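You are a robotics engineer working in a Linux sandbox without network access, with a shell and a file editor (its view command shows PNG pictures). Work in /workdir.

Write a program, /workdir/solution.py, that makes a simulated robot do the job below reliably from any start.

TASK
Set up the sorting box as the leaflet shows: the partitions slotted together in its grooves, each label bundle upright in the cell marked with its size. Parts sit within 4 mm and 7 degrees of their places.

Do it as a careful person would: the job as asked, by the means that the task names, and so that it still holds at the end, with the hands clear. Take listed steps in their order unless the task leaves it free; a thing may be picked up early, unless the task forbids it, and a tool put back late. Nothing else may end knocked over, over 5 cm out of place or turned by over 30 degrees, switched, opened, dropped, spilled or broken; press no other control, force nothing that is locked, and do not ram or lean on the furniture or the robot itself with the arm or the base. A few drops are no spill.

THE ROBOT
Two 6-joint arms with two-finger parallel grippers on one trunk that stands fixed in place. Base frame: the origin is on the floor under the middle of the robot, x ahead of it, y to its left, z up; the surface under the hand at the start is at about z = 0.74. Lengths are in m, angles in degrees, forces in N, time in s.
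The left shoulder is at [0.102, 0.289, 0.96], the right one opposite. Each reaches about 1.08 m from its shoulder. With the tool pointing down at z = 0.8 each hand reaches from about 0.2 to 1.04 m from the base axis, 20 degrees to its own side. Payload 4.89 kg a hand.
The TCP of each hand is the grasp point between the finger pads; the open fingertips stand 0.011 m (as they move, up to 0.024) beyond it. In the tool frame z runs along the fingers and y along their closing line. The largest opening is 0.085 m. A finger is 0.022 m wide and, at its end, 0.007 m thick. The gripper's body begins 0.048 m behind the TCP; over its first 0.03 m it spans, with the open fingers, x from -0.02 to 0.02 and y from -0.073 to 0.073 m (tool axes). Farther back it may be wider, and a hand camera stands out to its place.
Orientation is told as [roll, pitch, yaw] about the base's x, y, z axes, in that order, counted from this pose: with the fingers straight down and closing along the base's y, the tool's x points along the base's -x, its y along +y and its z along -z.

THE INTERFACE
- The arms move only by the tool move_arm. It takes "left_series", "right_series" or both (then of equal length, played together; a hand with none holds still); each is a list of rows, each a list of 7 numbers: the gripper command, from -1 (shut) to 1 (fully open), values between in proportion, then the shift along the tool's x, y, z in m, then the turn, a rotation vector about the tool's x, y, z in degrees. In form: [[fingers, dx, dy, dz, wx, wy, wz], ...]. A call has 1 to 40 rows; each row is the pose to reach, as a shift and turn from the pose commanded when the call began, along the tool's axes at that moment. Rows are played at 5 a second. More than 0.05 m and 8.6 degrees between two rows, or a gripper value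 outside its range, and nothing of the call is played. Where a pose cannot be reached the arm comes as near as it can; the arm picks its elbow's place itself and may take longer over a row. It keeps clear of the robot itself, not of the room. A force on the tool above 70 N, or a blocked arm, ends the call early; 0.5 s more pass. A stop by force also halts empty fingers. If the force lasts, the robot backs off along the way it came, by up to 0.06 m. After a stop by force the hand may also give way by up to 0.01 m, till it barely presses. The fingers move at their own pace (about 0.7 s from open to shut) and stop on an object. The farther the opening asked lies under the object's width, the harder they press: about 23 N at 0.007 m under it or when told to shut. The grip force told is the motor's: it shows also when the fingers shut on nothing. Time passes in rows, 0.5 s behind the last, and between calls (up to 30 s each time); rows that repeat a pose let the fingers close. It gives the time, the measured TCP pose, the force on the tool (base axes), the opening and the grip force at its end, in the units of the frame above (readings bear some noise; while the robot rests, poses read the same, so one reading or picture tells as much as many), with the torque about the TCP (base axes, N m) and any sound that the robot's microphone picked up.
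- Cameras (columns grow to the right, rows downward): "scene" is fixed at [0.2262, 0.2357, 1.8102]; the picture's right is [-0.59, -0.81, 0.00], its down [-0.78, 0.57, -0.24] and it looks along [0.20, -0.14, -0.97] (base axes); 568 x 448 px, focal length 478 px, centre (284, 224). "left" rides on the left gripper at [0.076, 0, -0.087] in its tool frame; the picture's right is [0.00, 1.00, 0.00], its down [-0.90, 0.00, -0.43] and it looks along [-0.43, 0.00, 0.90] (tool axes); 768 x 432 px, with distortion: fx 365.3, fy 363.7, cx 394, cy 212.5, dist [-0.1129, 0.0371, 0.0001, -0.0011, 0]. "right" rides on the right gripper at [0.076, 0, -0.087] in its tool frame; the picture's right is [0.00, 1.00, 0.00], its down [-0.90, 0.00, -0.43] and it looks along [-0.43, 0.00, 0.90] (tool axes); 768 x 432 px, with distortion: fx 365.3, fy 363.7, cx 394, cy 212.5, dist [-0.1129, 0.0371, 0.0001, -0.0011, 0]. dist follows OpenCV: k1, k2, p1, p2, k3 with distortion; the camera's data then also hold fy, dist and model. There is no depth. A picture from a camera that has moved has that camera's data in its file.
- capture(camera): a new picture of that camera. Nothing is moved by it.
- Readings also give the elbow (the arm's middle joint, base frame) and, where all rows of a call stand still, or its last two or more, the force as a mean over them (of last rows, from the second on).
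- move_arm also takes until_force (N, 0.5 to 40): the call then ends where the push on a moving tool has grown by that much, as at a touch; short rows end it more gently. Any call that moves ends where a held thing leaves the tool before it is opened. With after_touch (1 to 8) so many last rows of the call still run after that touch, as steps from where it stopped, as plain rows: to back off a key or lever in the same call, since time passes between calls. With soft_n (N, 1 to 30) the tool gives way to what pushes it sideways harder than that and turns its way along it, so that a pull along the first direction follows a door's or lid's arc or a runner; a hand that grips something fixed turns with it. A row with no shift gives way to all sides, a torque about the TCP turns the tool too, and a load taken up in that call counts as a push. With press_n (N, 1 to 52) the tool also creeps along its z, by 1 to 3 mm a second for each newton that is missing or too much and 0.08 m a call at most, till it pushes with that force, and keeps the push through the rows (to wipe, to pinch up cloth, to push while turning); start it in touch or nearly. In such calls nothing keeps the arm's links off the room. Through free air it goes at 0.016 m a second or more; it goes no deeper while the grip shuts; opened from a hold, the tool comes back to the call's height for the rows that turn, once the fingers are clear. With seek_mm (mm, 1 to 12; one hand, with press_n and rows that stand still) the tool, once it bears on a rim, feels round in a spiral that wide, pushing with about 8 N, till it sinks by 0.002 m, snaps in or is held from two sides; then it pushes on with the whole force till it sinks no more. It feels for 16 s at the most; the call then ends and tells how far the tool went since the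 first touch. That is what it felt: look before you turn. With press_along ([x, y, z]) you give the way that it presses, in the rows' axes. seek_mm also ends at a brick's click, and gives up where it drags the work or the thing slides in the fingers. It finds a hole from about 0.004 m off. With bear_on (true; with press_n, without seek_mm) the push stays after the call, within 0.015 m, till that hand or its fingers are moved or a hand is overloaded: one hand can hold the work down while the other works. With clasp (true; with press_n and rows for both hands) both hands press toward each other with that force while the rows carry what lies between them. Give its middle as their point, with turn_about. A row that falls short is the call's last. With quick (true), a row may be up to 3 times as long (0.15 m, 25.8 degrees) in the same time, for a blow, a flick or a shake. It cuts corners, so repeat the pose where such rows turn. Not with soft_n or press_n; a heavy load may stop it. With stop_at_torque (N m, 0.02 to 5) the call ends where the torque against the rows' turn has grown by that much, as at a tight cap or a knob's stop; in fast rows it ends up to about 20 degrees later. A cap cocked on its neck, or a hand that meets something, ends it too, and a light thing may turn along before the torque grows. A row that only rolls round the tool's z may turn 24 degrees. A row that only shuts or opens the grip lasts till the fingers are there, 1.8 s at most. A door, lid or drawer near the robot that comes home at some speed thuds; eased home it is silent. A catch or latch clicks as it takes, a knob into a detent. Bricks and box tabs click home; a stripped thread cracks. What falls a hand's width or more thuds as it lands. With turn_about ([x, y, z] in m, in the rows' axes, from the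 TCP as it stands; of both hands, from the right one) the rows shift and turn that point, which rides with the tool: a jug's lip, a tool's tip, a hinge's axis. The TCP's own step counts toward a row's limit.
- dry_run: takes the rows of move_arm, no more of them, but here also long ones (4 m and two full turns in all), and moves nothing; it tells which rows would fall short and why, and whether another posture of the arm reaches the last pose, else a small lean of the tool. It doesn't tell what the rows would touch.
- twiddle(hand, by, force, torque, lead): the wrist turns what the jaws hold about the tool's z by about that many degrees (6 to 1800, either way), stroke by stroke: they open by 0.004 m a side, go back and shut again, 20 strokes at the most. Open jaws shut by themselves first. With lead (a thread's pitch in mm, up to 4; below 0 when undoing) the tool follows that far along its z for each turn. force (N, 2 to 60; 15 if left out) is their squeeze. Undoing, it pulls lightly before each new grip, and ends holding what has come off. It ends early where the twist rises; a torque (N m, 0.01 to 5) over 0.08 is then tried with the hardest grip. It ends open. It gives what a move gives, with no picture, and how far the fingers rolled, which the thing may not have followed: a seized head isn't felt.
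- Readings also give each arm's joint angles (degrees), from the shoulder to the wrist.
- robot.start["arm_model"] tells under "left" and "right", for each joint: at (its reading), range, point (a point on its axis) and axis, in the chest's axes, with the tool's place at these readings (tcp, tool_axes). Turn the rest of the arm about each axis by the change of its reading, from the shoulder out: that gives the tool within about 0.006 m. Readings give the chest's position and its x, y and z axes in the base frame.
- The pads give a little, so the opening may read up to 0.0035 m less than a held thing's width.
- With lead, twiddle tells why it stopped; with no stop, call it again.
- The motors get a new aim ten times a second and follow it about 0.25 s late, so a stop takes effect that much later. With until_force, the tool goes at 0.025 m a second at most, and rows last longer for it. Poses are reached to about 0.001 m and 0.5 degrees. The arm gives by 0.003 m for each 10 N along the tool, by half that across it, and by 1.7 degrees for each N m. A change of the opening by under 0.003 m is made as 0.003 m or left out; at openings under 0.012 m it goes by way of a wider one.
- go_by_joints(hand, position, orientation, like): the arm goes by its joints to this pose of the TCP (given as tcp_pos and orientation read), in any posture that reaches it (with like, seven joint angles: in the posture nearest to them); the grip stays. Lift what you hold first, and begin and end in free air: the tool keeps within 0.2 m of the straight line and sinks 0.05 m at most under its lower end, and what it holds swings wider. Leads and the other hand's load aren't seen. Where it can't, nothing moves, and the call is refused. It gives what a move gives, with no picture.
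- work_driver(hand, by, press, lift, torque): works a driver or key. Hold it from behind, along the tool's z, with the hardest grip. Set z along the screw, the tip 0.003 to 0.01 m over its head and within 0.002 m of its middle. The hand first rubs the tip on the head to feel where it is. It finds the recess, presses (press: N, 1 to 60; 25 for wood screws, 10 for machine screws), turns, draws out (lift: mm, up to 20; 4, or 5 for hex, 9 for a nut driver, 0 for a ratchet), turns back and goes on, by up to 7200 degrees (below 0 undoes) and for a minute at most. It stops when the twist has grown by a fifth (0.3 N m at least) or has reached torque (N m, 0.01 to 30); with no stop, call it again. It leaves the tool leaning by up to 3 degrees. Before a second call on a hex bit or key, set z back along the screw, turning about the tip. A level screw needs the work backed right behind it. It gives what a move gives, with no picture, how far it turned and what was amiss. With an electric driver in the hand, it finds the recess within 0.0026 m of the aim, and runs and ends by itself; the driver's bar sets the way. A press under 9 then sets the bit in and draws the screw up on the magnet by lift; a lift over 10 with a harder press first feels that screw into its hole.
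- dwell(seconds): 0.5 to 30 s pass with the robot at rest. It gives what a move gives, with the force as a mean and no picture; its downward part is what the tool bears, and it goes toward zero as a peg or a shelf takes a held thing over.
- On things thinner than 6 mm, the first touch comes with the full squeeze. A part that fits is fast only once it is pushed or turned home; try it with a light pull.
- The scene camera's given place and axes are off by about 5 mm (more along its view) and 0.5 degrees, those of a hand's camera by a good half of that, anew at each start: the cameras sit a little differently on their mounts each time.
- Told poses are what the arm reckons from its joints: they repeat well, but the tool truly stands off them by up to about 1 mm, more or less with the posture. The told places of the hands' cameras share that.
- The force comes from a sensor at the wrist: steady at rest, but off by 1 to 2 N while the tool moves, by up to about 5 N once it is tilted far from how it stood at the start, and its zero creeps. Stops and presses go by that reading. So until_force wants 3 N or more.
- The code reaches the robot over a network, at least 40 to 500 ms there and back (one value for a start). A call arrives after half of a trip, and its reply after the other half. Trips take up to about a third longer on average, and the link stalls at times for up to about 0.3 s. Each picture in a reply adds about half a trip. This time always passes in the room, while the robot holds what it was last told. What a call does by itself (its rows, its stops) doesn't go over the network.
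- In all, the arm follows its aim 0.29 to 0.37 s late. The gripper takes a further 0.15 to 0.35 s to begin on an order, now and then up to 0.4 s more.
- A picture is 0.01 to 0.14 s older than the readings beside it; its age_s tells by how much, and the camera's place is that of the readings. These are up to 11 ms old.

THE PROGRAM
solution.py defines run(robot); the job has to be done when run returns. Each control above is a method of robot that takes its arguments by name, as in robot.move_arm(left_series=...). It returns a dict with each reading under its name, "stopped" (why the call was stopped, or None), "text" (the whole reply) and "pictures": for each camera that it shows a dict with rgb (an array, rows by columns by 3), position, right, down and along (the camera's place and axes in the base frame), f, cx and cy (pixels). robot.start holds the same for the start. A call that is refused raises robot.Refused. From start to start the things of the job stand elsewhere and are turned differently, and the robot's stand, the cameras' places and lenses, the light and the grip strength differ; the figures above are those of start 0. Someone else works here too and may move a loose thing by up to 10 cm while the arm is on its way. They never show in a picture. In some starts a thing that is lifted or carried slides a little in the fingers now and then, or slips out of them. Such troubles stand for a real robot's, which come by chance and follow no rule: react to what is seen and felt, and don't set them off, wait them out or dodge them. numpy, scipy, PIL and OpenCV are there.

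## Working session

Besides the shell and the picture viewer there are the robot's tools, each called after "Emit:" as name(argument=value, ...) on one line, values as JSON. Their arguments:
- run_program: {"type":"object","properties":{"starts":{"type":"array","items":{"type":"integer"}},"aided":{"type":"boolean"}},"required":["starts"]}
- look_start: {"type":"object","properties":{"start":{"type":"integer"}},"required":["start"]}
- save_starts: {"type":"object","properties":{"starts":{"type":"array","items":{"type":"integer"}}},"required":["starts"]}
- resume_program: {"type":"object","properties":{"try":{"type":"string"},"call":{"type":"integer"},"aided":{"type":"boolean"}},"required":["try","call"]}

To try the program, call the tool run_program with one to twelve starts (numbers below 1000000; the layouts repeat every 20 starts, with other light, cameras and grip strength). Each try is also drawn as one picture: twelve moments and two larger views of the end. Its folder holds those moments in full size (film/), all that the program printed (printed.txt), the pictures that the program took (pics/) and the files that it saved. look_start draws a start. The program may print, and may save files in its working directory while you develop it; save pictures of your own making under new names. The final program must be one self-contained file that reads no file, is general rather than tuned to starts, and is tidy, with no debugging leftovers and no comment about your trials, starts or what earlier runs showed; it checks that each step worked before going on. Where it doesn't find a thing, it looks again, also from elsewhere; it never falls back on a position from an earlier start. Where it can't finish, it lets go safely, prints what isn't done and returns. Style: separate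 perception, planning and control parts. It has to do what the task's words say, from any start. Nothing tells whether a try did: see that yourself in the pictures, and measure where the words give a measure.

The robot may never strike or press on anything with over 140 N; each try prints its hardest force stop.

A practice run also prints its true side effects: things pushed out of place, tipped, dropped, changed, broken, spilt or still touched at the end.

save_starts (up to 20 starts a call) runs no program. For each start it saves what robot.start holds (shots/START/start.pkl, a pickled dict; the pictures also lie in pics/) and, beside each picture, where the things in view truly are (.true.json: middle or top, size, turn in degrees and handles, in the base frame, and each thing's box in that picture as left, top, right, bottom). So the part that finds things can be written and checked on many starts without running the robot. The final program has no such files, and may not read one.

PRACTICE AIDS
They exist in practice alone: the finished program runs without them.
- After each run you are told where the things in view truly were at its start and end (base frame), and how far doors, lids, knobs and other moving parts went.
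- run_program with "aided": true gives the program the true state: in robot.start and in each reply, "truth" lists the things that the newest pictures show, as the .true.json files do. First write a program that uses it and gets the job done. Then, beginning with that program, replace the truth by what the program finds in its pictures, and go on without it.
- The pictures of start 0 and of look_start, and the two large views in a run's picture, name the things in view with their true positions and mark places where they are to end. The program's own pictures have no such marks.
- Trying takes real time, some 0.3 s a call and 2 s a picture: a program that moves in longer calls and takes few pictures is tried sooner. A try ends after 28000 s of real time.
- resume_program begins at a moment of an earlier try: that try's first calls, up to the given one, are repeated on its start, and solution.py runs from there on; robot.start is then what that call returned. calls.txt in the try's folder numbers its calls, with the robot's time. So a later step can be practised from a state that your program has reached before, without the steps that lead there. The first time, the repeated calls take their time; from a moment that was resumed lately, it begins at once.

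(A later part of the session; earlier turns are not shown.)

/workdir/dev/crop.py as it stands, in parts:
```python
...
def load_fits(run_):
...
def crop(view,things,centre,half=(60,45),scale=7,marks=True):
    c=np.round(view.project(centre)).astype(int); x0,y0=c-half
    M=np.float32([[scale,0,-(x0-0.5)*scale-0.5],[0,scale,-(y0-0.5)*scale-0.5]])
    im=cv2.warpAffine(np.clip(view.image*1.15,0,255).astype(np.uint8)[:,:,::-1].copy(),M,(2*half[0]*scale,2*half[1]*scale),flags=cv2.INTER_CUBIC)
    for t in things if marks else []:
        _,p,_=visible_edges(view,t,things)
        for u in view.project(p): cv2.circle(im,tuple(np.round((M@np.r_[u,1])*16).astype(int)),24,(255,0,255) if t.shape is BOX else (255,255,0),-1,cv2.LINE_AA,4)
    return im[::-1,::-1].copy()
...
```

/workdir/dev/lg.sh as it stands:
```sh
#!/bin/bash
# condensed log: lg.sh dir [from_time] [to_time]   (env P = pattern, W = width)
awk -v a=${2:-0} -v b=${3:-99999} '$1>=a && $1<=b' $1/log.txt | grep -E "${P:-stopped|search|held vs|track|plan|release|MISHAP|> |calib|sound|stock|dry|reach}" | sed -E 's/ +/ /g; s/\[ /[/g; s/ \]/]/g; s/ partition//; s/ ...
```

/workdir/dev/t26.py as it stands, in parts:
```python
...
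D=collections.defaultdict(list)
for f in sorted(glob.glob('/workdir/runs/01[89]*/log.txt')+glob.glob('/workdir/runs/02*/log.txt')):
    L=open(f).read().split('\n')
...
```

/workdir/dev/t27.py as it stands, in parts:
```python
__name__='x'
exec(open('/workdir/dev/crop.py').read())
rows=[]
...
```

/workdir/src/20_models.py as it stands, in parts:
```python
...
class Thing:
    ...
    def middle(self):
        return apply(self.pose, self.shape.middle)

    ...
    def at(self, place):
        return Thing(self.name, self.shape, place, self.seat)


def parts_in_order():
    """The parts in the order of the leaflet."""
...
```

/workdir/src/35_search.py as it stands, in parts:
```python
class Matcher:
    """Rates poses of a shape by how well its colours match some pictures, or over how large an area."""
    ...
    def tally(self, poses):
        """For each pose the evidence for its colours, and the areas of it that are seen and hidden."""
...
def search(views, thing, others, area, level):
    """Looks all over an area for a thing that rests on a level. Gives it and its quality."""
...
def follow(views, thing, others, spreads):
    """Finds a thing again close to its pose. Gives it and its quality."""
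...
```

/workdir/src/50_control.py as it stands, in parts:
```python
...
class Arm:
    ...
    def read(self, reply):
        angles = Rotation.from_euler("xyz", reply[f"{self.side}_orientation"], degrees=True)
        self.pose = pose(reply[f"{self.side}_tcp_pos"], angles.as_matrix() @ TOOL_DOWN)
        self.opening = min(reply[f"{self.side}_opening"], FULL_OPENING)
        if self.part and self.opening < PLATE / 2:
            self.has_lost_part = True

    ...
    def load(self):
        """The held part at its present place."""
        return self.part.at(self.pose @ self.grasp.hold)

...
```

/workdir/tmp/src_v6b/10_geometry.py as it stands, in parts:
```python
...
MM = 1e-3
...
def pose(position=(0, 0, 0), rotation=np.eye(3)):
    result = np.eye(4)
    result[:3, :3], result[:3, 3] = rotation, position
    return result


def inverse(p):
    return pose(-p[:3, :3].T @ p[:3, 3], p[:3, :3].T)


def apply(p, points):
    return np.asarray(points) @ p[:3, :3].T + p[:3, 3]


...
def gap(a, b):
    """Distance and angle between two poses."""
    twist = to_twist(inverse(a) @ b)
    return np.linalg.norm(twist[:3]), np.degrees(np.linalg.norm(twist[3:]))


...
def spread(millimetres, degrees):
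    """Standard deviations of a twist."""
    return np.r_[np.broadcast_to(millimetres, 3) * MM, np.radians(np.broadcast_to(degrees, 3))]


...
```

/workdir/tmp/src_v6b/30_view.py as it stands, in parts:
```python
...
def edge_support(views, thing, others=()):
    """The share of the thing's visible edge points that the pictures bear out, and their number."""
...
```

View /workdir/runs/022_start100/dbg_173_stock.jpg

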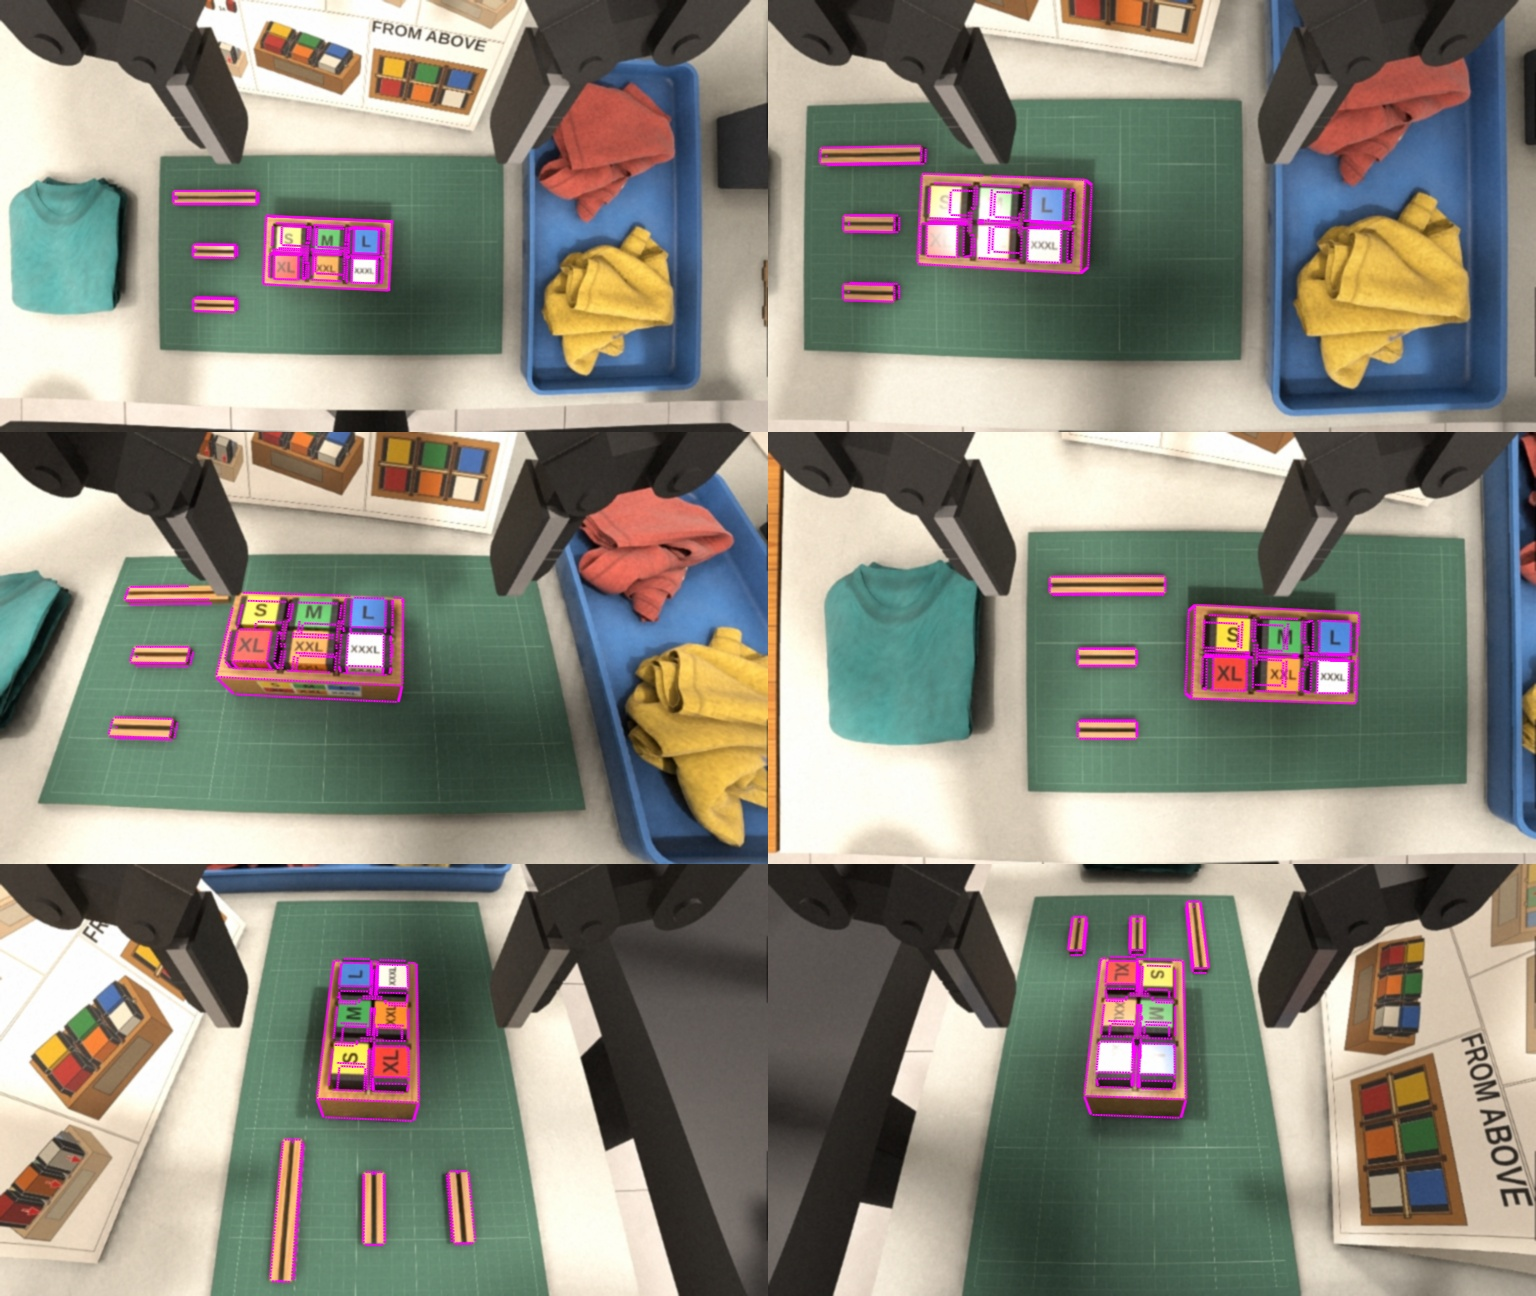

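```bash
cd /workdir && cat dev/common.py dev/par.sh dev/build.sh dev/ed.py; ls -d runs/*/ | wc -l; ls runs/*/fits.pkl | sed 's/runs.//; s/_start.*//' | sort | uniq -c; df -h . | tail -1; cat src/10_geometry.py | sed -n 1,160p
```

```text
import sys,glob,pickle,time,os
os.chdir('/workdir')
exec(''.join(open(f).read() for f in sorted(glob.glob('/workdir/src/[0-9]*.py'))),globals())
np.set_printoptions(precision=2,suppress=True,linewidth=200)
DOWN_=np.diag([-1.,1,-1])
def toolpose(d,side='left'): return pose(d[side+'_tcp_pos'],Rotation.from_euler('xyz',d[side+'_orientation'],degrees=True).as_matrix()@DOWN_)
def load_survey(path,cam=None):
    S=pickle.load(open(path,'rb')); cam=cam or Camera()
    views=[View(d['pic'],cam,[(toolpose(d),gripper_blocks(min(d['left_opening'],0.085)))]) for d in S]
    T={}
    for d in S:
        for t in d['truth']:
            if 'centre' in t and 'yaw' in t: T[(t['name'],tuple(np.round(t['centre'],2)))]=t
    return views,list(T.values()),cam
def draw(view,things,scale=2,others=(),crop=None):
    im=cv2.resize(np.clip(view.image,0,255).astype(np.uint8)[:,:,::-1],None,fx=scale,fy=scale,interpolation=cv2.INTER_CUBIC)
    for t in things:
        if t.pose is None: continue
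        seen,p,_=visible_edges(view,t,[o for o in [*things,*others] if o.pose is not None])
        for u in view.project(p): cv2.circle(im,tuple(np.round(((u+0.5)*scale-0.5)*16).astype(int)),int(12),(255,0,255),-1,cv2.LINE_AA,4)
    return im[::-1,::-1].copy()
import json
def load_run(path,cams=None):
    """-> dict call number -> View"""
    cams=cams or {'left':Camera(),'right':Camera()}; out={}
    class Lazy(dict):
        def __missing__(s,n):
            c=caps[n]; f=sorted((g[:-5] for g in glob.glob(path+'/pics/*.json') if '/000_' not in g and 'true' not in g),key=lambda g:int(g.split('/')[-1].split('_')[0]))[list(caps).index(n)]
            pic=json.load(open(f+'.json')); pic['rgb']=cv2.imread(f+'.png')[:,:,::-1]
            s[n]=View(pic,cams[c['side']],[(p,gripper_blocks(o)) for p,o in c['hands']]); s[n].tool=c['hands'][0][0]; return s[n]
    caps={c['n']:c for c in pickle.load(open(path+'/caps.pkl','rb'))}
    return Lazy(),list(caps),cams
def tw(p):
    t=to_twist(p); return "%s %s"%(t[:3]*1e3,np.degrees(t[3:]))
#!/bin/bash
export OMP_NUM_THREADS=1 OPENBLAS_NUM_THREADS=1
k=$1; f=$2; shift 2
python dev/t15.py $k "$f" 0 2 "$@" > tmp/o0.txt 2>&1 & python dev/t15.py $k "$f" 1 2 "$@" > tmp/o1.txt 2>&1; wait; sort -k1,1 -k2,2n tmp/o0.txt tmp/o1.txt
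#!/bin/bash
# build.sh [final | "python dict of sabotage settings"]
cd /workdir; cat src/[0-9]*.py > solution.py
if [ "$1" != final ]; then cat dev/debug.py >> solution.py; [ -n "$1" ] && echo "_SAB.update($1)" >> solution.py; fi
python -c "import ast;ast.parse(open('solution.py').read())"
def sub(path, old, new):
    path='/workdir/src/'+[f for f in __import__('os').listdir('/workdir/src') if f.startswith(str(path))][0]
    s=open(path).read()
    assert s.count(old)==1, (path, old, s.count(old))
    open(path,'w').write(s.replace(old,new))
85
      6 014
      4 015
      4 016
      4 017
      4 018
     12 019
     12 020
      6 021
     10 022
/dev/vda        252G  7.0G   75G   9% /
"""Sets up the label sorting box: partitions into the grooves, label bundles into their cells.

Parts of this file: geometry, models of the things, perception, planning, control, the job.
Poses are 4 x 4 matrices, lengths are in metres and angles in degrees unless said otherwise.
"""
import collections
import contextlib
import functools
import itertools

import cv2
import numpy as np
from scipy.spatial.transform import Rotation

MM = 1e-3
X, Y, Z = np.eye(3)
TOOL_DOWN = np.diag([-1.0, 1.0, -1.0])


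# ======================================================================================
# Geometry
# ======================================================================================

def turn(axis, degrees):
    return Rotation.from_rotvec(np.multiply(axis, degrees), degrees=True).as_matrix()


def pose(position=(0, 0, 0), rotation=np.eye(3)):
    result = np.eye(4)
    result[:3, :3], result[:3, 3] = rotation, position
    return result


def inverse(p):
    return pose(-p[:3, :3].T @ p[:3, 3], p[:3, :3].T)


def apply(p, points):
    return np.asarray(points) @ p[:3, :3].T + p[:3, 3]


def shifted(p, shift):
    """The pose moved along the base axes."""
    return pose(p[:3, 3] + shift, p[:3, :3])


def raised(p, height):
    return shifted(p, Z * height)


def backed(tool, distance):
    """The tool pose drawn back along the fingers."""
    return tool @ pose(-Z * distance)


def half_turned(p):
    return p @ pose(rotation=turn(Z, 180))


def to_twist(p):
    """Shift and rotation vector (radians) of a pose."""
    return np.r_[p[:3, 3], Rotation.from_matrix(p[:3, :3]).as_rotvec()]


def from_twist(twist):
    return pose(twist[:3], Rotation.from_rotvec(twist[3:]).as_matrix())


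def gap(a, b):
    """Distance and angle between two poses."""
    twist = to_twist(inverse(a) @ b)
    return np.linalg.norm(twist[:3]), np.degrees(np.linalg.norm(twist[3:]))


def unit(vectors):
    return vectors / (np.linalg.norm(vectors, axis=-1, keepdims=True) + 1e-12)


def angle_between(a, b):
    return np.degrees(np.arccos(np.clip(unit(a) @ unit(b), -1, 1)))


def heading(vector):
    return np.degrees(np.arctan2(vector[1], vector[0]))


def wrapped(degrees):
    return (degrees + 180) % 360 - 180


def tool_rotation(yaw, pitch=0):
    return turn(Z, yaw) @ turn(Y, pitch) @ TOOL_DOWN


def lean_and_yaw(tool):
    """A tool pose's lean from straight down, as a rotation vector, and its yaw before leaning."""
    lean = unit(np.cross(-Z, tool[:3, 2])) * angle_between(-Z, tool[:3, 2])
    return lean, heading(turn(lean, 1).T @ -tool[:3, 0])


def spread(millimetres, degrees):
    """Standard deviations of a twist."""
    return np.r_[np.broadcast_to(millimetres, 3) * MM, np.radians(np.broadcast_to(degrees, 3))]


def square(centre, half):
    """An area as its low and its high x and y."""
    return np.array([np.subtract(centre[:2], half), np.add(centre[:2], half)])


def grid(area, step):
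    """Places (x, y) all over an area, in rows and columns."""
    return np.stack(np.meshgrid(*(np.arange(low, high, step) for low, high in zip(*area)), indexing="ij"), -1)


def block(xs, ys, zs):
    """A cuboid as its low and its high corner, from its spans in millimetres."""
    return np.sort(np.array([xs, ys, zs], float).T, axis=0) * MM


def corners(cuboid):
    return np.array(list(itertools.product(*cuboid.T)))


def first_hit(frame, blocks, eye, targets, grow=0.0):
    """How far along the way from the eye to each target a block is met (1 is the target)."""
    local = inverse(frame)
    start = apply(local, eye)
    way = apply(local, targets) - start
    way[np.abs(way) < 1e-9] = 1e-9
    nearest = np.full(way.shape[:-1], np.inf)
    for low, high in blocks:
        a, b = (low - grow - start) / way, (high + grow - start) / way
        enter, leave = np.minimum(a, b).max(-1), np.maximum(a, b).min(-1)
        nearest = np.where((enter < leave) & (enter > 0), np.minimum(nearest, enter), nearest)
    return nearest


def distance_to(frame, blocks, points):
    """Signed distance of each point from the nearest block."""
    local = apply(inverse(frame), points)
    nearest = np.full(local.shape[:-1], np.inf)
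    for low, high in blocks:
        outside = np.maximum(low - local, local - high)
        signed = np.linalg.norm(np.maximum(outside, 0), axis=-1) + np.minimum(outside.max(-1), 0)
        nearest = np.minimum(nearest, signed)
    return nearest


def skin(blocks, step):
    """Points on the faces of the blocks, at most a step apart."""
    points = []
    for low, high in blocks:
        counts = np.ceil((high - low) / step).astype(int) + 1
        index = np.indices(counts).reshape(3, -1).T
        on_face = ((index == 0) | (index == counts - 1)).any(1)
        points.append(low + (high - low) * index[on_face] / (counts - 1))
    return np.vstack(points)
```

```bash
cd /workdir && cp -r src tmp/src_v7 && cat > dev/t28.py <<'EOF'
# t28.py i n runs... : per-view colour and edge figures of true and false fits -> tmp/q_i.pkl
__name__='x'
exec(open('/workdir/dev/crop.py').read())
i,n=map(int,sys.argv[1:3]); out=[]; rng=np.random.default_rng(i)
P={p.name:p for p in parts_in_order()}
def stats(label,run_,f,views,thing,others):
    m=Matcher(views,thing.shape,others); T=[]
    for v,d in zip(views,list(m.depths)):
        m.views,m.depths=[v],[d]; s,c=edge_support([v],thing,others)
        T.append([*m.tally(thing.pose[None]).ravel(),s*c,c])
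    out.append(dict(label=label,run=run_,t=f['t'],name=thing.name,T=np.array(T),q=f['q'],pose=thing.pose))
for run_ in sys.argv[3:][i::n]:
    F,build=load_fits(run_)
    for f in F:
        if f['kind']!='follow' or f['t']>1500: continue
        views,thing,found,others=build(f)
        if f['name']=='box':
            if f['q']>0.45 and gap(thing.pose,found.pose)[0]<4*MM and rng.random()<0.5+(f['q']<0.75):
                stats('box',run_,f,views,found,others)
                if rng.random()<0.12:
                    sh=[X*48,X*24,X*12,Y*36,Y*9,X*9,X*96][rng.integers(7)]*MM*rng.choice([-1,1]); D=found.pose@pose(sh)@inverse(found.pose)
                    oth=[o.at(D@o.pose) if np.linalg.norm(apply(inverse(found.pose),o.middle)[:2]/(0.075,0.04),np.inf)<1 and o.middle[2]<0.795 else o for o in others]
                    g,q=follow(views,found.at(D@found.pose),oth,spread((3,3,1e-3),(1e-3,1e-3,2)))
                    if gap(g.pose,found.pose)[0]>3*MM: stats('nobox',run_,dict(f,q=q),views,g,oth)
                inside=[o for o in others if o.name in P and np.linalg.norm(apply(inverse(found.pose),o.middle)[:2]/(0.08,0.045),np.inf)<1]
                free=[p for p in P.values() if p.is_bundle and p.name not in [o.name for o in inside] and p.name in [o.name for o in others]]
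                if len(inside)>=3 and free and rng.random()<(0.12 if len(views)<=2 else 0.7):
                    p=free[rng.integers(len(free))]; oth=[found]+[o for o in others if o.name!=p.name]
                    g,q=follow(views,p.at(found.pose@p.seat),oth,spread(3,4)); stats('empty',run_,dict(f,q=q),views,g,oth)
        elif P[f['name']].is_bundle:
            box=[o for o in others if o.name=='box'][0]; e=apply(inverse(box.pose@P[f['name']].seat),found.middle)
            stats('seated' if np.linalg.norm(e)<3*MM else 'held' if np.linalg.norm(e[:2])<6*MM else 'loose',run_,f,views,found,others)
        else:
            stats('partition',run_,f,views,found,others)
    pickle.dump(out,open('tmp/q_%d.pkl'%i,'wb'))
EOF
export OMP_NUM_THREADS=1; R=$(ls -d runs/019_* runs/020_* runs/021_* runs/022_*); time (python dev/t28.py 0 2 $R > tmp/o0.txt 2>&1 & python dev/t28.py 1 2 $R > tmp/o1.txt 2>&1; wait); tail -3 tmp/o0.txt tmp/o1.txt
```

```text
Still running in the background as job /tmp/bash_jobs.1000/d50a0a93a695 (pid 8578).
```

```bash
cd /workdir && cat /tmp/bash_jobs.1000/d50a0a93a695/stderr | tail -5; tail -n 3 tmp/o0.txt; tail -n 3 tmp/o1.txt; cat > dev/t29.py <<'EOF'
import pickle,numpy as np
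np.set_printoptions(precision=2,suppress=True,linewidth=200)
D=pickle.load(open('tmp/q_0.pkl','rb'))+pickle.load(open('tmp/q_1.pkl','rb'))
def sup(T): return T[:,3].sum()/max(1,T[:,4].sum())
def col(T): return T[:,0].sum()/(T[:,1].sum()+0.15*T[:,2].sum()+1e-6)
def q0(T): return (0.5*col(T)+0.7*sup(T)-0.1)*min(1,T[:,4].sum()/40)
def best(T,share=0.5):
    c=T[:,0]/(T[:,1]+0.15*T[:,2]+1e-6); k=np.argsort(-c); w=np.cumsum(T[k,1]); m=np.searchsorted(w,share*w[-1])+1
    return col(T[k[:m]])
def q1(T): return (0.5*best(T)+0.7*sup(T)-0.1)*min(1,T[:,4].sum()/40)
if __name__=='__main__':
  for lab in ('box','nobox','seated','empty','held','loose','partition'):
    for nv in ((1,2),(3,4),(5,9)):
        S=[d for d in D if d['label']==lab and nv[0]<=len(d['T'])<=nv[1]]
        if not S: continue
        P=[50,90,97,99,100] if lab in('nobox','empty') else [0,1,3,10,50]
        print('%-9s'%lab,nv,'%4d'%len(S),*[(n+' '+str(np.percentile([f(d['T']) for d in S],P))) for n,f in (('q',q0),('q1',q1),('sup',sup),('col',col))])
EOF
python dev/t29.py
```

```text
real	11m43.141s
user	21m12.612s
sys	0m9.578s
tail: option used in invalid context -- 3
box       (1, 2)  755 q [0.54 0.6  0.63 0.7  0.8 ] q1 [0.56 0.6  0.64 0.72 0.85] sup [0.7  0.8  0.81 0.85 0.91] col [0.08 0.16 0.22 0.37 0.54]
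box       (3, 4)   89 q [0.61 0.62 0.63 0.72 0.88] q1 [0.63 0.65 0.67 0.73 0.92] sup [0.8  0.81 0.83 0.86 0.94] col [0.2  0.22 0.25 0.38 0.64]
box       (5, 9)   46 q [0.66 0.67 0.69 0.72 0.92] q1 [0.68 0.69 0.72 0.76 0.97] sup [0.88 0.88 0.88 0.89 0.95] col [0.3  0.31 0.34 0.38 0.74]
nobox     (1, 2)   56 q [0.18 0.55 0.61 0.69 0.74] q1 [0.19 0.57 0.64 0.7  0.77] sup [0.56 0.69 0.71 0.75 0.81] col [-0.21  0.32  0.5   0.63  0.72]
nobox     (3, 4)    3 q [0.17 0.42 0.46 0.48 0.48] q1 [0.19 0.45 0.49 0.5  0.51] sup [0.45 0.63 0.66 0.67 0.67] col [-0.1   0.16  0.2   0.21  0.22]
nobox     (5, 9)    3 q [0.1  0.25 0.28 0.29 0.29] q1 [0.15 0.31 0.34 0.35 0.36] sup [0.57 0.59 0.59 0.59 0.59] col [-0.44 -0.1  -0.04 -0.02 -0.01]
seated    (1, 2)  208 q [0.45 0.47 0.54 0.68 0.87] q1 [0.45 0.47 0.54 0.72 1.  ] sup [0.79 0.8  0.82 0.85 0.92] col [-0.13 -0.04  0.1   0.32  0.67]
seated    (3, 4)  241 q [-0.08  0.12  0.85  0.9   0.99] q1 [-0.08  0.21  0.96  0.99  1.03] sup [0.44 0.47 0.85 0.89 0.94] col [-0.59 -0.22  0.61  0.76  0.87]
seated    (5, 9)   71 q [0.53 0.57 0.65 0.73 0.87] q1 [0.85 0.86 0.88 0.9  0.99] sup [0.82 0.83 0.84 0.88 0.92] col [-0.01  0.14  0.25  0.4   0.63]
empty     (1, 2)   62 q [-0.02  0.13  0.29  0.3   0.32] q1 [0.02 0.19 0.29 0.31 0.32] sup [0.5  0.62 0.73 0.89 0.95] col [-0.53 -0.26 -0.06 -0.01  0.04]
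empty     (3, 4)   27 q [-0.07  0.06  0.1   0.12  0.13] q1 [-0.04  0.09  0.13  0.17  0.18] sup [0.41 0.52 0.57 0.58 0.58] col [-0.5  -0.35 -0.31 -0.3  -0.29]
empty     (5, 9)   11 q [0.1  0.17 0.23 0.25 0.25] q1 [0.14 0.22 0.29 0.31 0.32] sup [0.63 0.71 0.73 0.74 0.74] col [-0.5  -0.36 -0.34 -0.33 -0.33]
held      (1, 2)  498 q [0.68 0.71 0.73 0.75 0.84] q1 [0.71 0.75 0.78 0.82 0.94] sup [0.66 0.69 0.71 0.75 0.83] col [0.38 0.45 0.57 0.64 0.73]
held      (3, 4)    1 q [0.15 0.15 0.15 0.15 0.15] q1 [0.25 0.25 0.25 0.25 0.25] sup [0.4 0.4 0.4 0.4 0.4] col [-0.05 -0.05 -0.05 -0.05 -0.05]
loose     (1, 2)  319 q [0.42 0.87 0.93 1.   1.07] q1 [0.52 0.89 0.94 1.02 1.07] sup [0.37 0.8  0.89 0.92 0.97] col [0.52 0.69 0.78 0.9  0.99]
loose     (3, 4)   29 q [-0.34 -0.33 -0.31 -0.2   0.08] q1 [-0.31 -0.31 -0.3  -0.16  0.12] sup [0.23 0.23 0.24 0.28 0.36] col [-0.88 -0.86 -0.82 -0.61  0.06]
loose     (5, 9)  427 q [-0.51 -0.31  0.53  0.87  0.98] q1 [-0.51 -0.27  0.58  0.96  1.03] sup [0.   0.27 0.56 0.88 0.94] col [-1.   -0.82  0.39  0.65  0.85]
partition (1, 2)  683 q [-0.34  0.75  0.78  0.82  0.93] q1 [-0.33  0.77  0.8   0.85  0.95] sup [0.25 0.66 0.72 0.78 0.89] col [-0.82  0.52  0.59  0.67  0.85]
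partition (3, 4)  178 q [-0.35 -0.27 -0.22 -0.03  0.76] q1 [-0.32 -0.21 -0.16  0.04  0.82] sup [0.18 0.2  0.24 0.33 0.88] col [-0.8  -0.77 -0.64 -0.47  0.58]
partition (5, 9)  227 q [0.16 0.52 0.6  0.72 0.87] q1 [0.36 0.62 0.65 0.78 0.94] sup [0.5  0.54 0.61 0.72 0.9 ] col [-0.18  0.21  0.36  0.54  0.71]
```

```bash
cd /workdir && cat > dev/t30.py <<'EOF'
__name__='x'
exec(open('dev/t29.py').read())
def show(lab,key,n,flt=lambda d:True):
    for d in sorted([d for d in D if d['label']==lab and flt(d)],key=key)[:n]:
        T=d['T']; print(lab,d['run'][5:],'%.1f'%d['t'],d['name'],'q %.2f q1 %.2f sup %.2f col %.2f'%(q0(T),q1(T),sup(T),col(T)),T[:,3]/T[:,4].clip(1),T[:,4].astype(int),T[:,0]/(T[:,1]+1e-6))
show('box',lambda d:sup(d['T']),8)
show('nobox',lambda d:-sup(d['T']),6)
show('seated',lambda d:q1(d['T']),14)
show('loose',lambda d:q0(d['T']),12,lambda d:len(d['T'])==2)
show('loose',lambda d:q0(d['T']),22,lambda d:len(d['T'])>4 and q0(d['T'])>0.1)
EOF
python dev/t30.py
```

```text
box 020_start87 1218.7 box q 0.74 q1 0.74 sup 0.70 col 0.70 [0.7] [220] [0.87]
box 020_start85 10.2 box q 0.82 q1 0.82 sup 0.77 col 0.78 [0.77] [666] [0.78]
box 019_start69 190.5 box q 0.68 q1 0.77 sup 0.78 col 0.46 [0.73 0.85] [494 362] [0.67 0.06]
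box 020_start85 374.2 box q 0.71 q1 0.71 sup 0.79 col 0.52 [0.79] [416] [0.54]
box 022_start103 1017.9 box q 0.71 q1 0.71 sup 0.79 col 0.51 [0.78 0.8 ] [280 352] [0.56 0.82]
box 022_start100 1359.2 box q 0.68 q1 0.69 sup 0.79 col 0.46 [0.74 0.82] [264 411] [0.54 0.51]
box 022_start100 1372.7 box q 0.71 q1 0.73 sup 0.79 col 0.52 [0.76 0.81] [327 411] [0.6  0.52]
box 020_start87 1046.4 box q 0.63 q1 0.65 sup 0.79 col 0.35 [0.89 0.74] [194 354] [0.49 0.34]
nobox 019_start60 74.0 box q 0.28 q1 0.28 sup 0.81 col -0.38 [0.81] [455] [-0.39]
nobox 019_start76 420.1 box q 0.52 q1 0.56 sup 0.71 col 0.25 [0.75 0.68] [215 351] [0.38 0.08]
nobox 022_start100 881.9 box q 0.59 q1 0.59 sup 0.71 col 0.39 [0.77 0.68] [216 448] [0.4  0.63]
nobox 022_start100 856.6 box q 0.59 q1 0.63 sup 0.69 col 0.41 [0.78 0.65] [196 410] [0.63 0.28]
nobox 019_start60 824.4 box q 0.74 q1 0.77 sup 0.69 col 0.72 [0.61 0.74] [222 353] [1.   0.82]
nobox 022_start100 825.5 box q 0.58 q1 0.61 sup 0.69 col 0.39 [0.76 0.66] [198 409] [0.57 0.3 ]
seated 021_start95 502.3 bundle L q -0.08 q1 -0.08 sup 0.44 col -0.59 [0.34 0.42 0.51 0.5 ] [87 95 81 78] [-0.64 -0.55 -0.6  -0.59]
seated 021_start93 980.2 bundle XXL q -0.07 q1 -0.03 sup 0.46 col -0.57 [0.44 0.25 0.51 0.63] [94 88 91 87] [-0.62 -0.7  -0.4  -0.63]
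seated 022_start109 601.2 bundle S q -0.04 q1 0.02 sup 0.50 col -0.59 [0.47 0.4  0.53 0.6 ] [94 90 96 92] [-0.67 -0.51 -0.44 -0.78]
seated 019_start65 580.7 bundle XL q 0.45 q1 0.45 sup 0.80 col -0.02 [0.82 0.78] [80 72] [-0.17  0.27]
seated 020_start85 783.0 bundle XXL q 0.47 q1 0.47 sup 0.88 col -0.10 [0.87 0.9 ] [82 71] [-0.27  0.15]
seated 019_start65 349.6 bundle S q 0.47 q1 0.47 sup 0.84 col -0.04 [0.92 0.76] [77 84] [-0.13  0.1 ]
seated 021_start95 869.6 bundle XXL q 0.37 q1 0.49 sup 0.45 col 0.31 [0.62 0.34 0.37 0.47] [91 92 90 77] [ 0.69  0.16 -0.04  0.42]
seated 020_start85 699.6 bundle XL q 0.51 q1 0.51 sup 0.96 col -0.13 [0.94 0.99] [79 71] [-0.36  0.27]
seated 019_start65 663.3 bundle XXL q 0.52 q1 0.52 sup 0.91 col -0.03 [0.96 0.86] [78 71] [-0.07  0.05]
seated 022_start105 791.3 bundle XXL q 0.54 q1 0.54 sup 0.94 col -0.04 [1.   0.87] [77 71] [-0.06 -0.02]
seated 019_start63 420.5 bundle S q 0.54 q1 0.54 sup 0.82 col 0.12 [0.91 0.74] [86 85] [0.06 0.27]
seated 022_start100 1372.7 bundle XL q 0.50 q1 0.55 sup 0.79 col 0.10 [0.84 0.74] [77 81] [ 0.19 -0.05]
seated 021_start83 406.0 bundle S q 0.55 q1 0.55 sup 0.82 col 0.16 [0.88 0.75] [90 85] [0.15 0.2 ]
seated 019_start65 433.4 bundle M q 0.58 q1 0.58 sup 0.83 col 0.20 [0.82 0.85] [79 84] [0.11 0.36]
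loose 022_start106 574.0 bundle S q 0.42 q1 0.52 sup 0.37 col 0.52 [0.32 0.4 ] [ 82 172] [0.29 0.72]
loose 022_start102 716.2 bundle XL q 0.85 q1 0.85 sup 0.86 col 0.68 [0.98 0.78] [ 90 124] [1.   0.39]
loose 020_start87 775.2 bundle M q 0.85 q1 0.85 sup 0.80 col 0.78 [0.74 0.88] [138 106] [0.88 0.72]
loose 019_start65 206.8 bundle XL q 0.87 q1 1.07 sup 0.96 col 0.59 [0.99 0.92] [150 116] [1.   0.13]
loose 020_start85 226.0 bundle XL q 0.89 q1 1.08 sup 0.99 col 0.59 [0.98 1.  ] [150 118] [0.98 0.14]
loose 021_start95 514.8 bundle L q 0.89 q1 0.89 sup 0.75 col 0.94 [0.67 0.82] [138 149] [0.9 1. ]
loose 022_start109 1257.2 bundle XXL q 0.90 q1 0.90 sup 0.87 col 0.79 [0.87 0.86] [139 129] [0.83 0.76]
loose 022_start109 614.3 bundle S q 0.90 q1 0.90 sup 0.87 col 0.79 [0.92 0.8 ] [157 129] [0.84 0.75]
loose 021_start95 563.3 bundle L q 0.91 q1 0.91 sup 0.76 col 0.95 [0.68 0.83] [149 161] [0.91 1.  ]
loose 022_start105 213.5 bundle XL q 0.92 q1 1.07 sup 0.95 col 0.71 [0.99 0.91] [150 116] [1.   0.38]
loose 021_start83 655.5 bundle M q 0.93 q1 0.93 sup 0.92 col 0.77 [0.86 1.  ] [159 129] [0.79 0.76]
loose 021_start83 609.3 bundle M q 0.94 q1 0.94 sup 0.92 col 0.79 [0.92 0.91] [172 129] [0.92 0.68]
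loose 022_start100 771.0 bundle XL q 0.11 q1 0.18 sup 0.48 col -0.25 [0.56 0.44 0.58 0.4  0.48 0.39] [172 172 172 174 172 127] [-0.27 -0.15 -0.83 -0.09 -0.07 -0.11]
loose 020_start83 597.2 bundle XXXL q 0.36 q1 0.41 sup 0.40 col 0.36 [0.   0.   0.63 0.39 0.3  0.4 ] [ 0  0 19 31 37 40] [0.  0.  1.  1.  0.6 0.6]
loose 020_start96 658.9 bundle XL q 0.43 q1 0.53 sup 0.52 col 0.32 [0.53 0.55 0.4  0.53 0.5  0.59] [172 172 129 172  52 174] [ 0.3   0.44  0.67  0.04 -0.3   0.73]
loose 020_start88 339.1 bundle XXXL q 0.50 q1 0.53 sup 0.54 col 0.45 [0.56 0.59 0.38 0.57 0.   0.5 ] [174 174 102 172   0 101] [0.51 0.53 0.29 0.49 0.   0.5 ]
loose 020_start83 769.5 bundle XXXL q 0.54 q1 0.59 sup 0.70 col 0.30 [0.   0.   0.67 0.56 0.73 0.77] [ 0  0  3  9 15 13] [0.   0.   0.93 0.48 0.48 0.78]
loose 020_start83 675.8 bundle XXXL q 0.59 q1 0.63 sup 0.57 col 0.57 [0.65 0.7  0.63 0.57 0.51 0.47] [46 56 70 77 73 92] [0.75 0.76 0.78 0.78 0.57 0.42]
loose 022_start100 607.7 bundle XL q 0.75 q1 0.87 sup 0.93 col 0.40 [0.92 0.95 0.98 0.88 0.94 0.  ] [172 172 172 174 172   0] [ 0.39  0.62 -0.2   0.44  0.83  0.  ]
loose 022_start106 814.2 bundle L q 0.79 q1 0.87 sup 0.87 col 0.56 [0.71 0.   0.   0.83 0.84 0.96] [ 51   0   0 109  92 172] [0.26 0.   0.   0.82 0.65 0.71]
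loose 020_start89 895.9 bundle XXL q 0.79 q1 0.93 sup 0.96 col 0.44 [0.   1.   0.   0.94 0.94 1.  ] [  0  47   0  18 172  21] [0.   0.13 0.   1.   0.71 1.  ]
loose 019_start71 362.9 bundle XL q 0.80 q1 0.92 sup 0.90 col 0.55 [0.88 0.97 0.78 0.97 0.94 0.87] [172 173 174 172 140 172] [ 0.6   0.76  0.98  0.78  0.51 -0.33]
loose 020_start91 834.9 bundle L q 0.81 q1 0.87 sup 0.84 col 0.64 [0.76 0.81 0.94 0.87 0.65 0.98] [174 172 142 172 142 172] [0.49 0.63 1.   0.55 0.48 0.8 ]
loose 021_start82 581.5 bundle XL q 0.82 q1 0.99 sup 0.93 col 0.54 [0.86 0.98 0.94 0.92 0.95 0.  ] [173 172 173 174 172   0] [0.82 0.98 0.   0.07 0.84 0.  ]
loose 020_start82 445.7 bundle XL q 0.82 q1 1.01 sup 0.96 col 0.50 [0.   0.99 0.94 0.97 0.94 0.96] [  0 172 172 174 172 111] [ 0.    0.98 -0.13  0.06  0.85  0.86]
loose 022_start101 543.0 bundle XXL q 0.82 q1 1.02 sup 0.95 col 0.52 [0.92 0.99 0.96 0.91 0.74 0.99] [176 172 175 174  31 173] [ 0.35 -0.3   1.    0.86 -0.06  0.9 ]
loose 019_start71 362.9 bundle L q 0.82 q1 0.89 sup 0.87 col 0.63 [0.87 0.83 0.97 0.75 0.5  0.98] [174 172 153 172  16 172] [ 0.51  0.57  1.    0.51 -0.56  0.83]
loose 020_start91 834.9 bundle XL q 0.83 q1 0.98 sup 0.90 col 0.59 [0.94 0.97 0.79 0.97 0.   0.84] [172 173 174 172   0 172] [ 0.6   0.84  1.    0.9   0.   -0.29]
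loose 020_start80 393.2 bundle XXL q 0.83 q1 0.91 sup 0.89 col 0.61 [0.72 0.81 0.95 0.99 0.76 1.  ] [172 172 153 172  17 174] [0.25 0.62 0.85 0.83 0.81 0.65]
loose 020_start80 484.5 bundle XXL q 0.83 q1 0.92 sup 0.89 col 0.61 [0.71 0.81 0.98 0.98 0.76 0.99] [172 172 154 172  21 174] [0.3  0.54 0.84 0.9  0.59 0.63]
loose 019_start62 552.5 bundle XL q 0.83 q1 0.96 sup 0.95 col 0.53 [0.92 0.97 0.93 0.98 0.92 0.97] [172 172 172 176 172  96] [ 0.68  0.93  0.15 -0.1   0.76  0.89]
loose 020_start80 962.4 bundle XXL q 0.83 q1 0.90 sup 0.88 col 0.63 [0.72 0.83 0.9  0.98 0.72 1.  ] [172 172 153 172  18 174] [0.32 0.69 0.87 0.79 0.67 0.66]
loose 020_start80 520.9 bundle XXL q 0.83 q1 0.90 sup 0.89 col 0.62 [0.74 0.8  0.97 0.98 0.61 1.  ] [172 172 152 172  18 174] [0.35 0.58 0.88 0.81 0.89 0.63]
loose 020_start91 620.0 bundle XL q 0.83 q1 0.94 sup 0.90 col 0.61 [0.85 0.98 0.79 0.98 0.91 0.85] [172 173 174 172 138 172] [ 0.65  0.82  1.    0.84  0.72 -0.36]
```

```bash
cd /workdir && cat > dev/t30.py <<'EOF'
__name__='x'
exec(open('dev/t29.py').read())
for d in D:
    T=d['T']
    if 0.38<q0(T)<0.61 and sup(T)>0.73 and d['label'] not in ('box','seated'):
        print(d['label'],d['run'][5:],'%.1f'%d['t'],d['name'],'q %.2f sup %.2f col %.2f'%(q0(T),sup(T),col(T)),T[:,4].astype(int))
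import glob,re
Q={'b':[],'p':[]}
for f in sorted(glob.glob('runs/02*/log.txt')+glob.glob('runs/019*/log.txt')):
    L=open(f).read().split('\n')
    for k,l in enumerate(L):
        if '> look_at' in l:
            m=next((re.search(r'follow (.*) q(\S+)',x) for x in L[k:k+14] if ' follow ' in x),None)
            if m:
                nxt=next((x for x in L[k+1:] if 'MISHAP' in x or 'held vs' in x or '> look_' in x),'')
                Q['b' if 'bundle' in l else 'p'].append(float(m[2]))
                if 0.8<=float(m[2])<0.92: print(f[5:-8],l[:6],m[1],m[2],'|',re.sub(' +',' ',nxt[7:70]))
for k in Q: print(k,len(Q[k]),np.percentile(Q[k],[1,3,5,10,20,50]))
EOF
python dev/t30.py
```

```text
partition 019_start66 698.9 long partition q 0.44 sup 0.88 col -0.14 [46  0 51  0]
partition 019_start69 750.0 long partition q 0.38 sup 0.85 col -0.22 [32  0 41  0]
partition 019_start74 622.3 long partition q 0.49 sup 0.79 col 0.08 [44  0 57  0]
partition 020_start96 866.0 long partition q 0.42 sup 0.81 col -0.10 [33  0 36  0]
partition 022_start108 801.4 long partition q 0.38 sup 0.74 col -0.07 [53 65  0 72  0  0]
partition 019_start65 778.3 long partition q 0.58 sup 0.75 col 0.32 [47  0 54  0]
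partition 020_start88 728.2 long partition q 0.44 sup 0.81 col -0.06 [46  0 51  0]
partition 021_start83 1282.7 long partition q 0.47 sup 0.83 col -0.03 [43  0 35  0]
partition 021_start88 877.0 long partition q 0.47 sup 0.80 col 0.02 [46  0 55  0]
partition 021_start95 1028.5 long partition q 0.42 sup 0.77 col -0.05 [41  0 61  0]
partition 022_start105 902.8 long partition q 0.45 sup 0.84 col -0.07 [41  0 50  0]
019_start65  199.3 bundle XL 0.85 | > look_at right cross partition
020_start83  286.9 right cross partition 0.89 |  held vs seat True [-2.1 -2.6 50.5] [ 3.4 7.3 -0. ] dbg17
020_start85  218.3 bundle XL 0.86 | > look_at right cross partition
020_start87  761.5 bundle M 0.85 | > look_at bundle XXXL
020_start93  442.0 long partition 0.86 | MISHAP the long partition does not sit in the right hand as it 
020_start93  612.1 long partition 0.90 |  held vs seat True [-25.8 4.8 48.7] [-0.3 2.5 -0.4] dbg17
021_start95  502.3 bundle L 0.89 | > look_at bundle XXXL
021_start95  556.1 bundle L 0.91 | > look_at bundle L
022_start109  601.2 bundle S 0.90 | > look_at bundle S
022_start109 1250.1 bundle XXL 0.90 | > look_at bundle XXL
b 327 [0.87 0.94 0.95 1.   1.04 1.07]
p 201 [0.59 0.86 0.93 0.97 0.99 1.04]
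```

```bash
cd /workdir && P="MISHAP|> |track |SABO|stock|fallen|plan" W=170 dev/lg.sh runs/022_start104 | sed -n 1,62p
```

```text
 31.3 stock dbg1 missing []
 65.5 > install long
 65.5 > look_at long
 81.2 track long True seated False [163. -75. -12.3] [0.3 0. 0.] dbg2
 81.2 plan left long ('grasp', '[0. 0. 44.4] [180. 0. 0.]', 3, 23, 'cost 2.0', False)
 81.2 > pick left long
 96.5 > insert
 102.0 #41 l rows 20 at [430. 8.3 866.2] off [0.3 0.2 -0.6] [-0.1 -0. -0.] op 0.0 F [0. 0.3 0.6] j7 -57 SABOTAGE drop
 102.0 MISHAP the long has slipped out of the fingers
 102.0 > recover
 107.9 > look_round long
 127.3 search_fallen long q0.97 [429.9 5.7 761.4] [0. -0. 90.1] dbg3
 127.3 > install left cross
 127.3 > look_at left cross
 149.3 track left cross True seated False [75.2 -138.8 -11.6] [0.3 -0.1 -90.] dbg4
 149.3 plan left left cross ('grasp', '[0. 0. 59.4] [180. 0. 0.]', 3, 23, 'cost 0.2', False)
 149.3 > pick left left cross
 162.3 > insert
 179.4 #70 l rows 20 at [423.8 30.1 868.7] off [-0.1 0.1 -0.4] [-0. -0. -0.1] op 0.0 F [-0.1 0.5 1.] j7 34 SABOTAGE drop
 179.4 MISHAP the left cross has slipped out of the fingers
 179.4 > recover
 183.9 > look_round left cross
 211.3 search_fallen left cross q1.03 [424.9 29.5 792.1] [11.1 30.9 176.6] dbg5
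 211.3 > look_at left cross
 227.3 track left cross True seated False [5.2 0.4 30.7] [19.6 -7.3 -0.3] dbg6
 227.3 plan left left cross ('grasp', '[0. 0. 59.4] [180. 0. 0.]', 3, 23, 'cost 0.0', False)
 227.3 > pick left left cross
 240.0 > insert
 252.5 MISHAP the box is not where it was
 252.5 > recover
 257.9 > survey
 287.6 stock dbg7 missing []
 287.6 > insert
 313.3 MISHAP the box is not where it was
 313.3 > recover
 320.2 > survey
 349.7 stock dbg9 missing []
 349.7 > put_aside left
 349.7 > set_down left
 378.5 > look_at left cross
 385.8 track left cross True seated False [-102.2 -151.9 -12.6] [-0.1 0.4 89.6] dbg10
 385.8 plan left left cross ('grasp', '[0. 0. 59.4] [180. 0. 0.]', 3, 23, 'cost 0.0', False)
 385.8 > pick left left cross
 399.1 > insert
 419.3 MISHAP the box is not where it was
 419.3 > recover
 426.1 > survey
 457.3 stock dbg12 missing []
 457.3 > insert
 499.4 MISHAP the box is not where it was
 499.4 > recover
 506.4 > survey
 537.8 stock dbg17 missing []
 537.8 > put_aside left
 537.8 > set_down left
 567.7 > look_at left cross
 575.1 track left cross True seated False [-88.6 -169.1 -12.2] [0. 0.6 87.4] dbg18
 575.1 plan left left cross ('grasp', '[0. 0. 59.4] [180. 0. 0.]', 3, 23, 'cost 0.0', False)
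 575.1 > pick left left cross
 588.2 > insert
 611.9 MISHAP the box is not where it was
 611.9 > recover
```

```bash
cd /workdir && awk '$1>=227 && $1<=290' runs/022_start104/log.txt | grep -vE "capture" | sed -E 's/ +/ /g' | cut -c1-170 | head -48; P="MISHAP|> |track |SABO|stock|fallen" W=170 dev/lg.sh runs/022_start104 612 5000 | grep -vE "> (recover|survey|insert)" | tail -22
```

```text
 227.3 #89 l rows 14 at [427.6 36.6 889.1] off [-0.1 -0.1 0.2] [-0. 0.1 0.1] op 85.0 F [0.3 0.6 0.4] j7 30 
 227.3 follow left cross partition q0.97 [ 0.2 -0.1 -0.1] [-0.2 -0.1 0.1]
 227.3 track left cross partition True seated False [ 5.2 0.4 30.7] [19.6 -7.3 -0.3] dbg6
 227.3 plan left left cross partition ('grasp', '[ 0. 0. 59.4] [180. 0. 0.]', 3, 23, 'cost 0.0', False)
 227.3 > pick left left cross partition
 231.0 #92 l rows 7 at [436.2 61.3 879.7] off [0.2 0.3 0.4] [0.1 0. 0.1] op 23.0 F [1.1 0.2 0.3] j7 18 
 234.0 #93 l rows 11 feel at [432.5 49.4 847.3] off [-0.5 0. 0.1] [0.1 0. 0.1] op 23.0 F [1. 0.2 0.5] j7 20 
 236.2 #94 l rows 5 at [432.5 49.5 847.4] off [-0.4 0.1 -0.1] [0.1 0. 0.1] op 2.7 F [1.1 0.5 1. ] j7 20 
 238.4 #95 l rows 7 at [432. 49.5 867.5] off [ 0.2 0. -0.1] [0.1 0. 0.1] op 2.7 F [ 1. 0.2 -0.1] j7 20 
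 240.0 #96 l rows 4 at [431.9 49.5 888.7] off [0.2 0.3 0.6] [0.1 0. 0.1] op 2.7 F [ 1.2 0.6 -0.4] j7 20 
 240.0 > insert
 242.3 #97 l rows 8 at [423.7 30. 880.4] off [-0.1 0.1 -0.1] [ 0.2 0.1 -0. ] op 2.7 F [-0.1 0.6 0.8] j7 34 
 247.3 #98 r rows 21 at [ 479.4 -328.7 998.5] off [-0.4 -0.2 0.3] [-0.1 0.2 0. ] op 85.0 F [-0.4 0.9 -0.9] j7 -97 
 249.9 #99 r rows 9 at [ 556. -172.1 931.7] off [ 0.1 -0.4 -0.1] [-0.1 -0. 0.1] op 85.0 F [-0.5 0.6 -1.8] j7 -130 
 252.5 #100 l rows 9 feel at [423.9 29.8 868.3] off [-0.2 -0.1 0.1] [ 0.2 0.1 -0. ] op 2.7 F [0.2 0. 0.8] j7 34 
 252.5 follow box q0.58 [-0.1 -0. 0. ] [ 0. -0. 0.]
 252.5 MISHAP the box is not where it was
 252.5 > recover
 257.9 #105 l rows 7 at [424. 29.6 888. ] off [-0.3 -0.3 0.4] [ 0.1 0.1 -0. ] op 2.7 F [0.1 0.5 0.1] j7 34 
 257.9 > survey
 262.9 #106 r rows 21 at [ 326.8 -643.3 1132.8] off [-0.4 -0.2 0.1] [-0.1 0. -0.1] op 85.0 F [-0.7 0.4 -0.2] j7 -48 
 265.5 #107 r rows 9 at [ 250.5 -800. 1200.2] off [-0.2 0.4 -0.2] [-0. 0. 0.1] op 85.0 F [-0.6 1.2 -0.3] j7 -22 
 268.3 #108 l rows 10 at [ 502. -0.4 1139. ] off [ 0.1 -0.4 0.1] [0. 0.2 0. ] op 2.7 F [ 0.9 0.5 -0.5] j7 24 
 268.3 search box q0.60 [430.1 6. 749.9] [ 0. -0. -90.]
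 268.3 follow box q0.62 [ 0. -0. -0.] [ 0. -0. 0.]
 271.5 #110 l rows 7 at [ 462.2 -124.5 1018.1] off [-0.2 -0.5 0.2] [0.1 0.1 0.1] op 2.7 F [1.2 0.6 0.2] j7 34 
 273.8 #112 l rows 6 at [356.1 -44.1 992.5] off [-0.1 -0.1 -0.2] [-0.1 -0.1 -0. ] op 2.7 F [0.4 0.2 0.3] j7 43 
 276.4 #114 l rows 8 at [ 462.5 136.6 1018. ] off [-0.5 0.6 0.2] [-0.1 0.1 -0.1] op 2.7 F [ 1.1 0.4 -0.2] j7 15 
 280.8 #116 l rows 17 at [430.3 130. 993.1] off [-0. 0.3 -0.8] [-0.1 0.1 -0.2] op 2.7 F [0.1 0.3 0.4] j7 -68 
 286.0 #118 l rows 21 at [430. -96.3 992.7] off [-0.1 0. -0.3] [-0.1 0. 0.2] op 2.7 F [-0.1 0.9 0.7] j7 116 
 287.6 #119 l rows 4 at [ 429.8 -117.6 992.4] off [-0.4 0.2 -0.1] [-0.1 -0. 0.2] op 2.7 F [0.2 0.7 0.3] j7 133 
 287.6 follow box q0.66 [ 0.2 0. -0. ] [ 0. -0. -0.1]
 287.6 follow long partition q0.82 [ 2.2 -5. 3. ] [-2.7 -2.6 8. ]
 287.6 follow right cross partition q0.91 [-0.5 -0.4 0.1] [-0.6 0. -0.2]
 287.6 follow bundle S q1.00 [-0.1 -0. -0. ] [-0.1 0.1 -0.1]
 287.6 follow bundle M q1.02 [-0.1 -0.2 -0.1] [-0.4 -0.1 0.3]
 287.6 follow bundle L q0.96 [-0.1 -0.2 -0.2] [-0. -0.1 -0.1]
 287.6 follow bundle XL q1.00 [-0.1 -0.1 -0.1] [ 0. -0. -0.3]
 287.6 follow bundle XXL q0.96 [ 0.2 -0.3 0.1] [-0. -0.1 0. ]
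 287.6 follow bundle XXXL q1.04 [-0.1 0. -0.2] [ 0.2 0. -0.2]
 287.6 stock dbg7 missing []
 287.6 > insert
 649.8 stock dbg21 missing []
 674.8 MISHAP the box is not where it was
 711.3 stock dbg23 missing []
 711.3 > put_aside left
 711.3 > set_down left
 739.5 > look_at left cross
 747.8 track left cross True seated False [-92.1 -166.8 -12.1] [-0.1 0.4 85.9] dbg24
 747.8 > pick left left cross
 775.4 MISHAP the box is not where it was
 775.4 > finish
 778.6 > put_aside left
 786.1 > set_down left
```

```bash
cd /workdir && python - <<'EOF'
import cv2,numpy as np
a=cv2.imread('runs/022_start104/dbg_006_track.jpg'); b=cv2.imread('runs/022_start104/dbg_007_stock.jpg')
cv2.imwrite('tmp/a.png',np.vstack([a,b[432:864]]))
EOF
```

```text
(no output)
```

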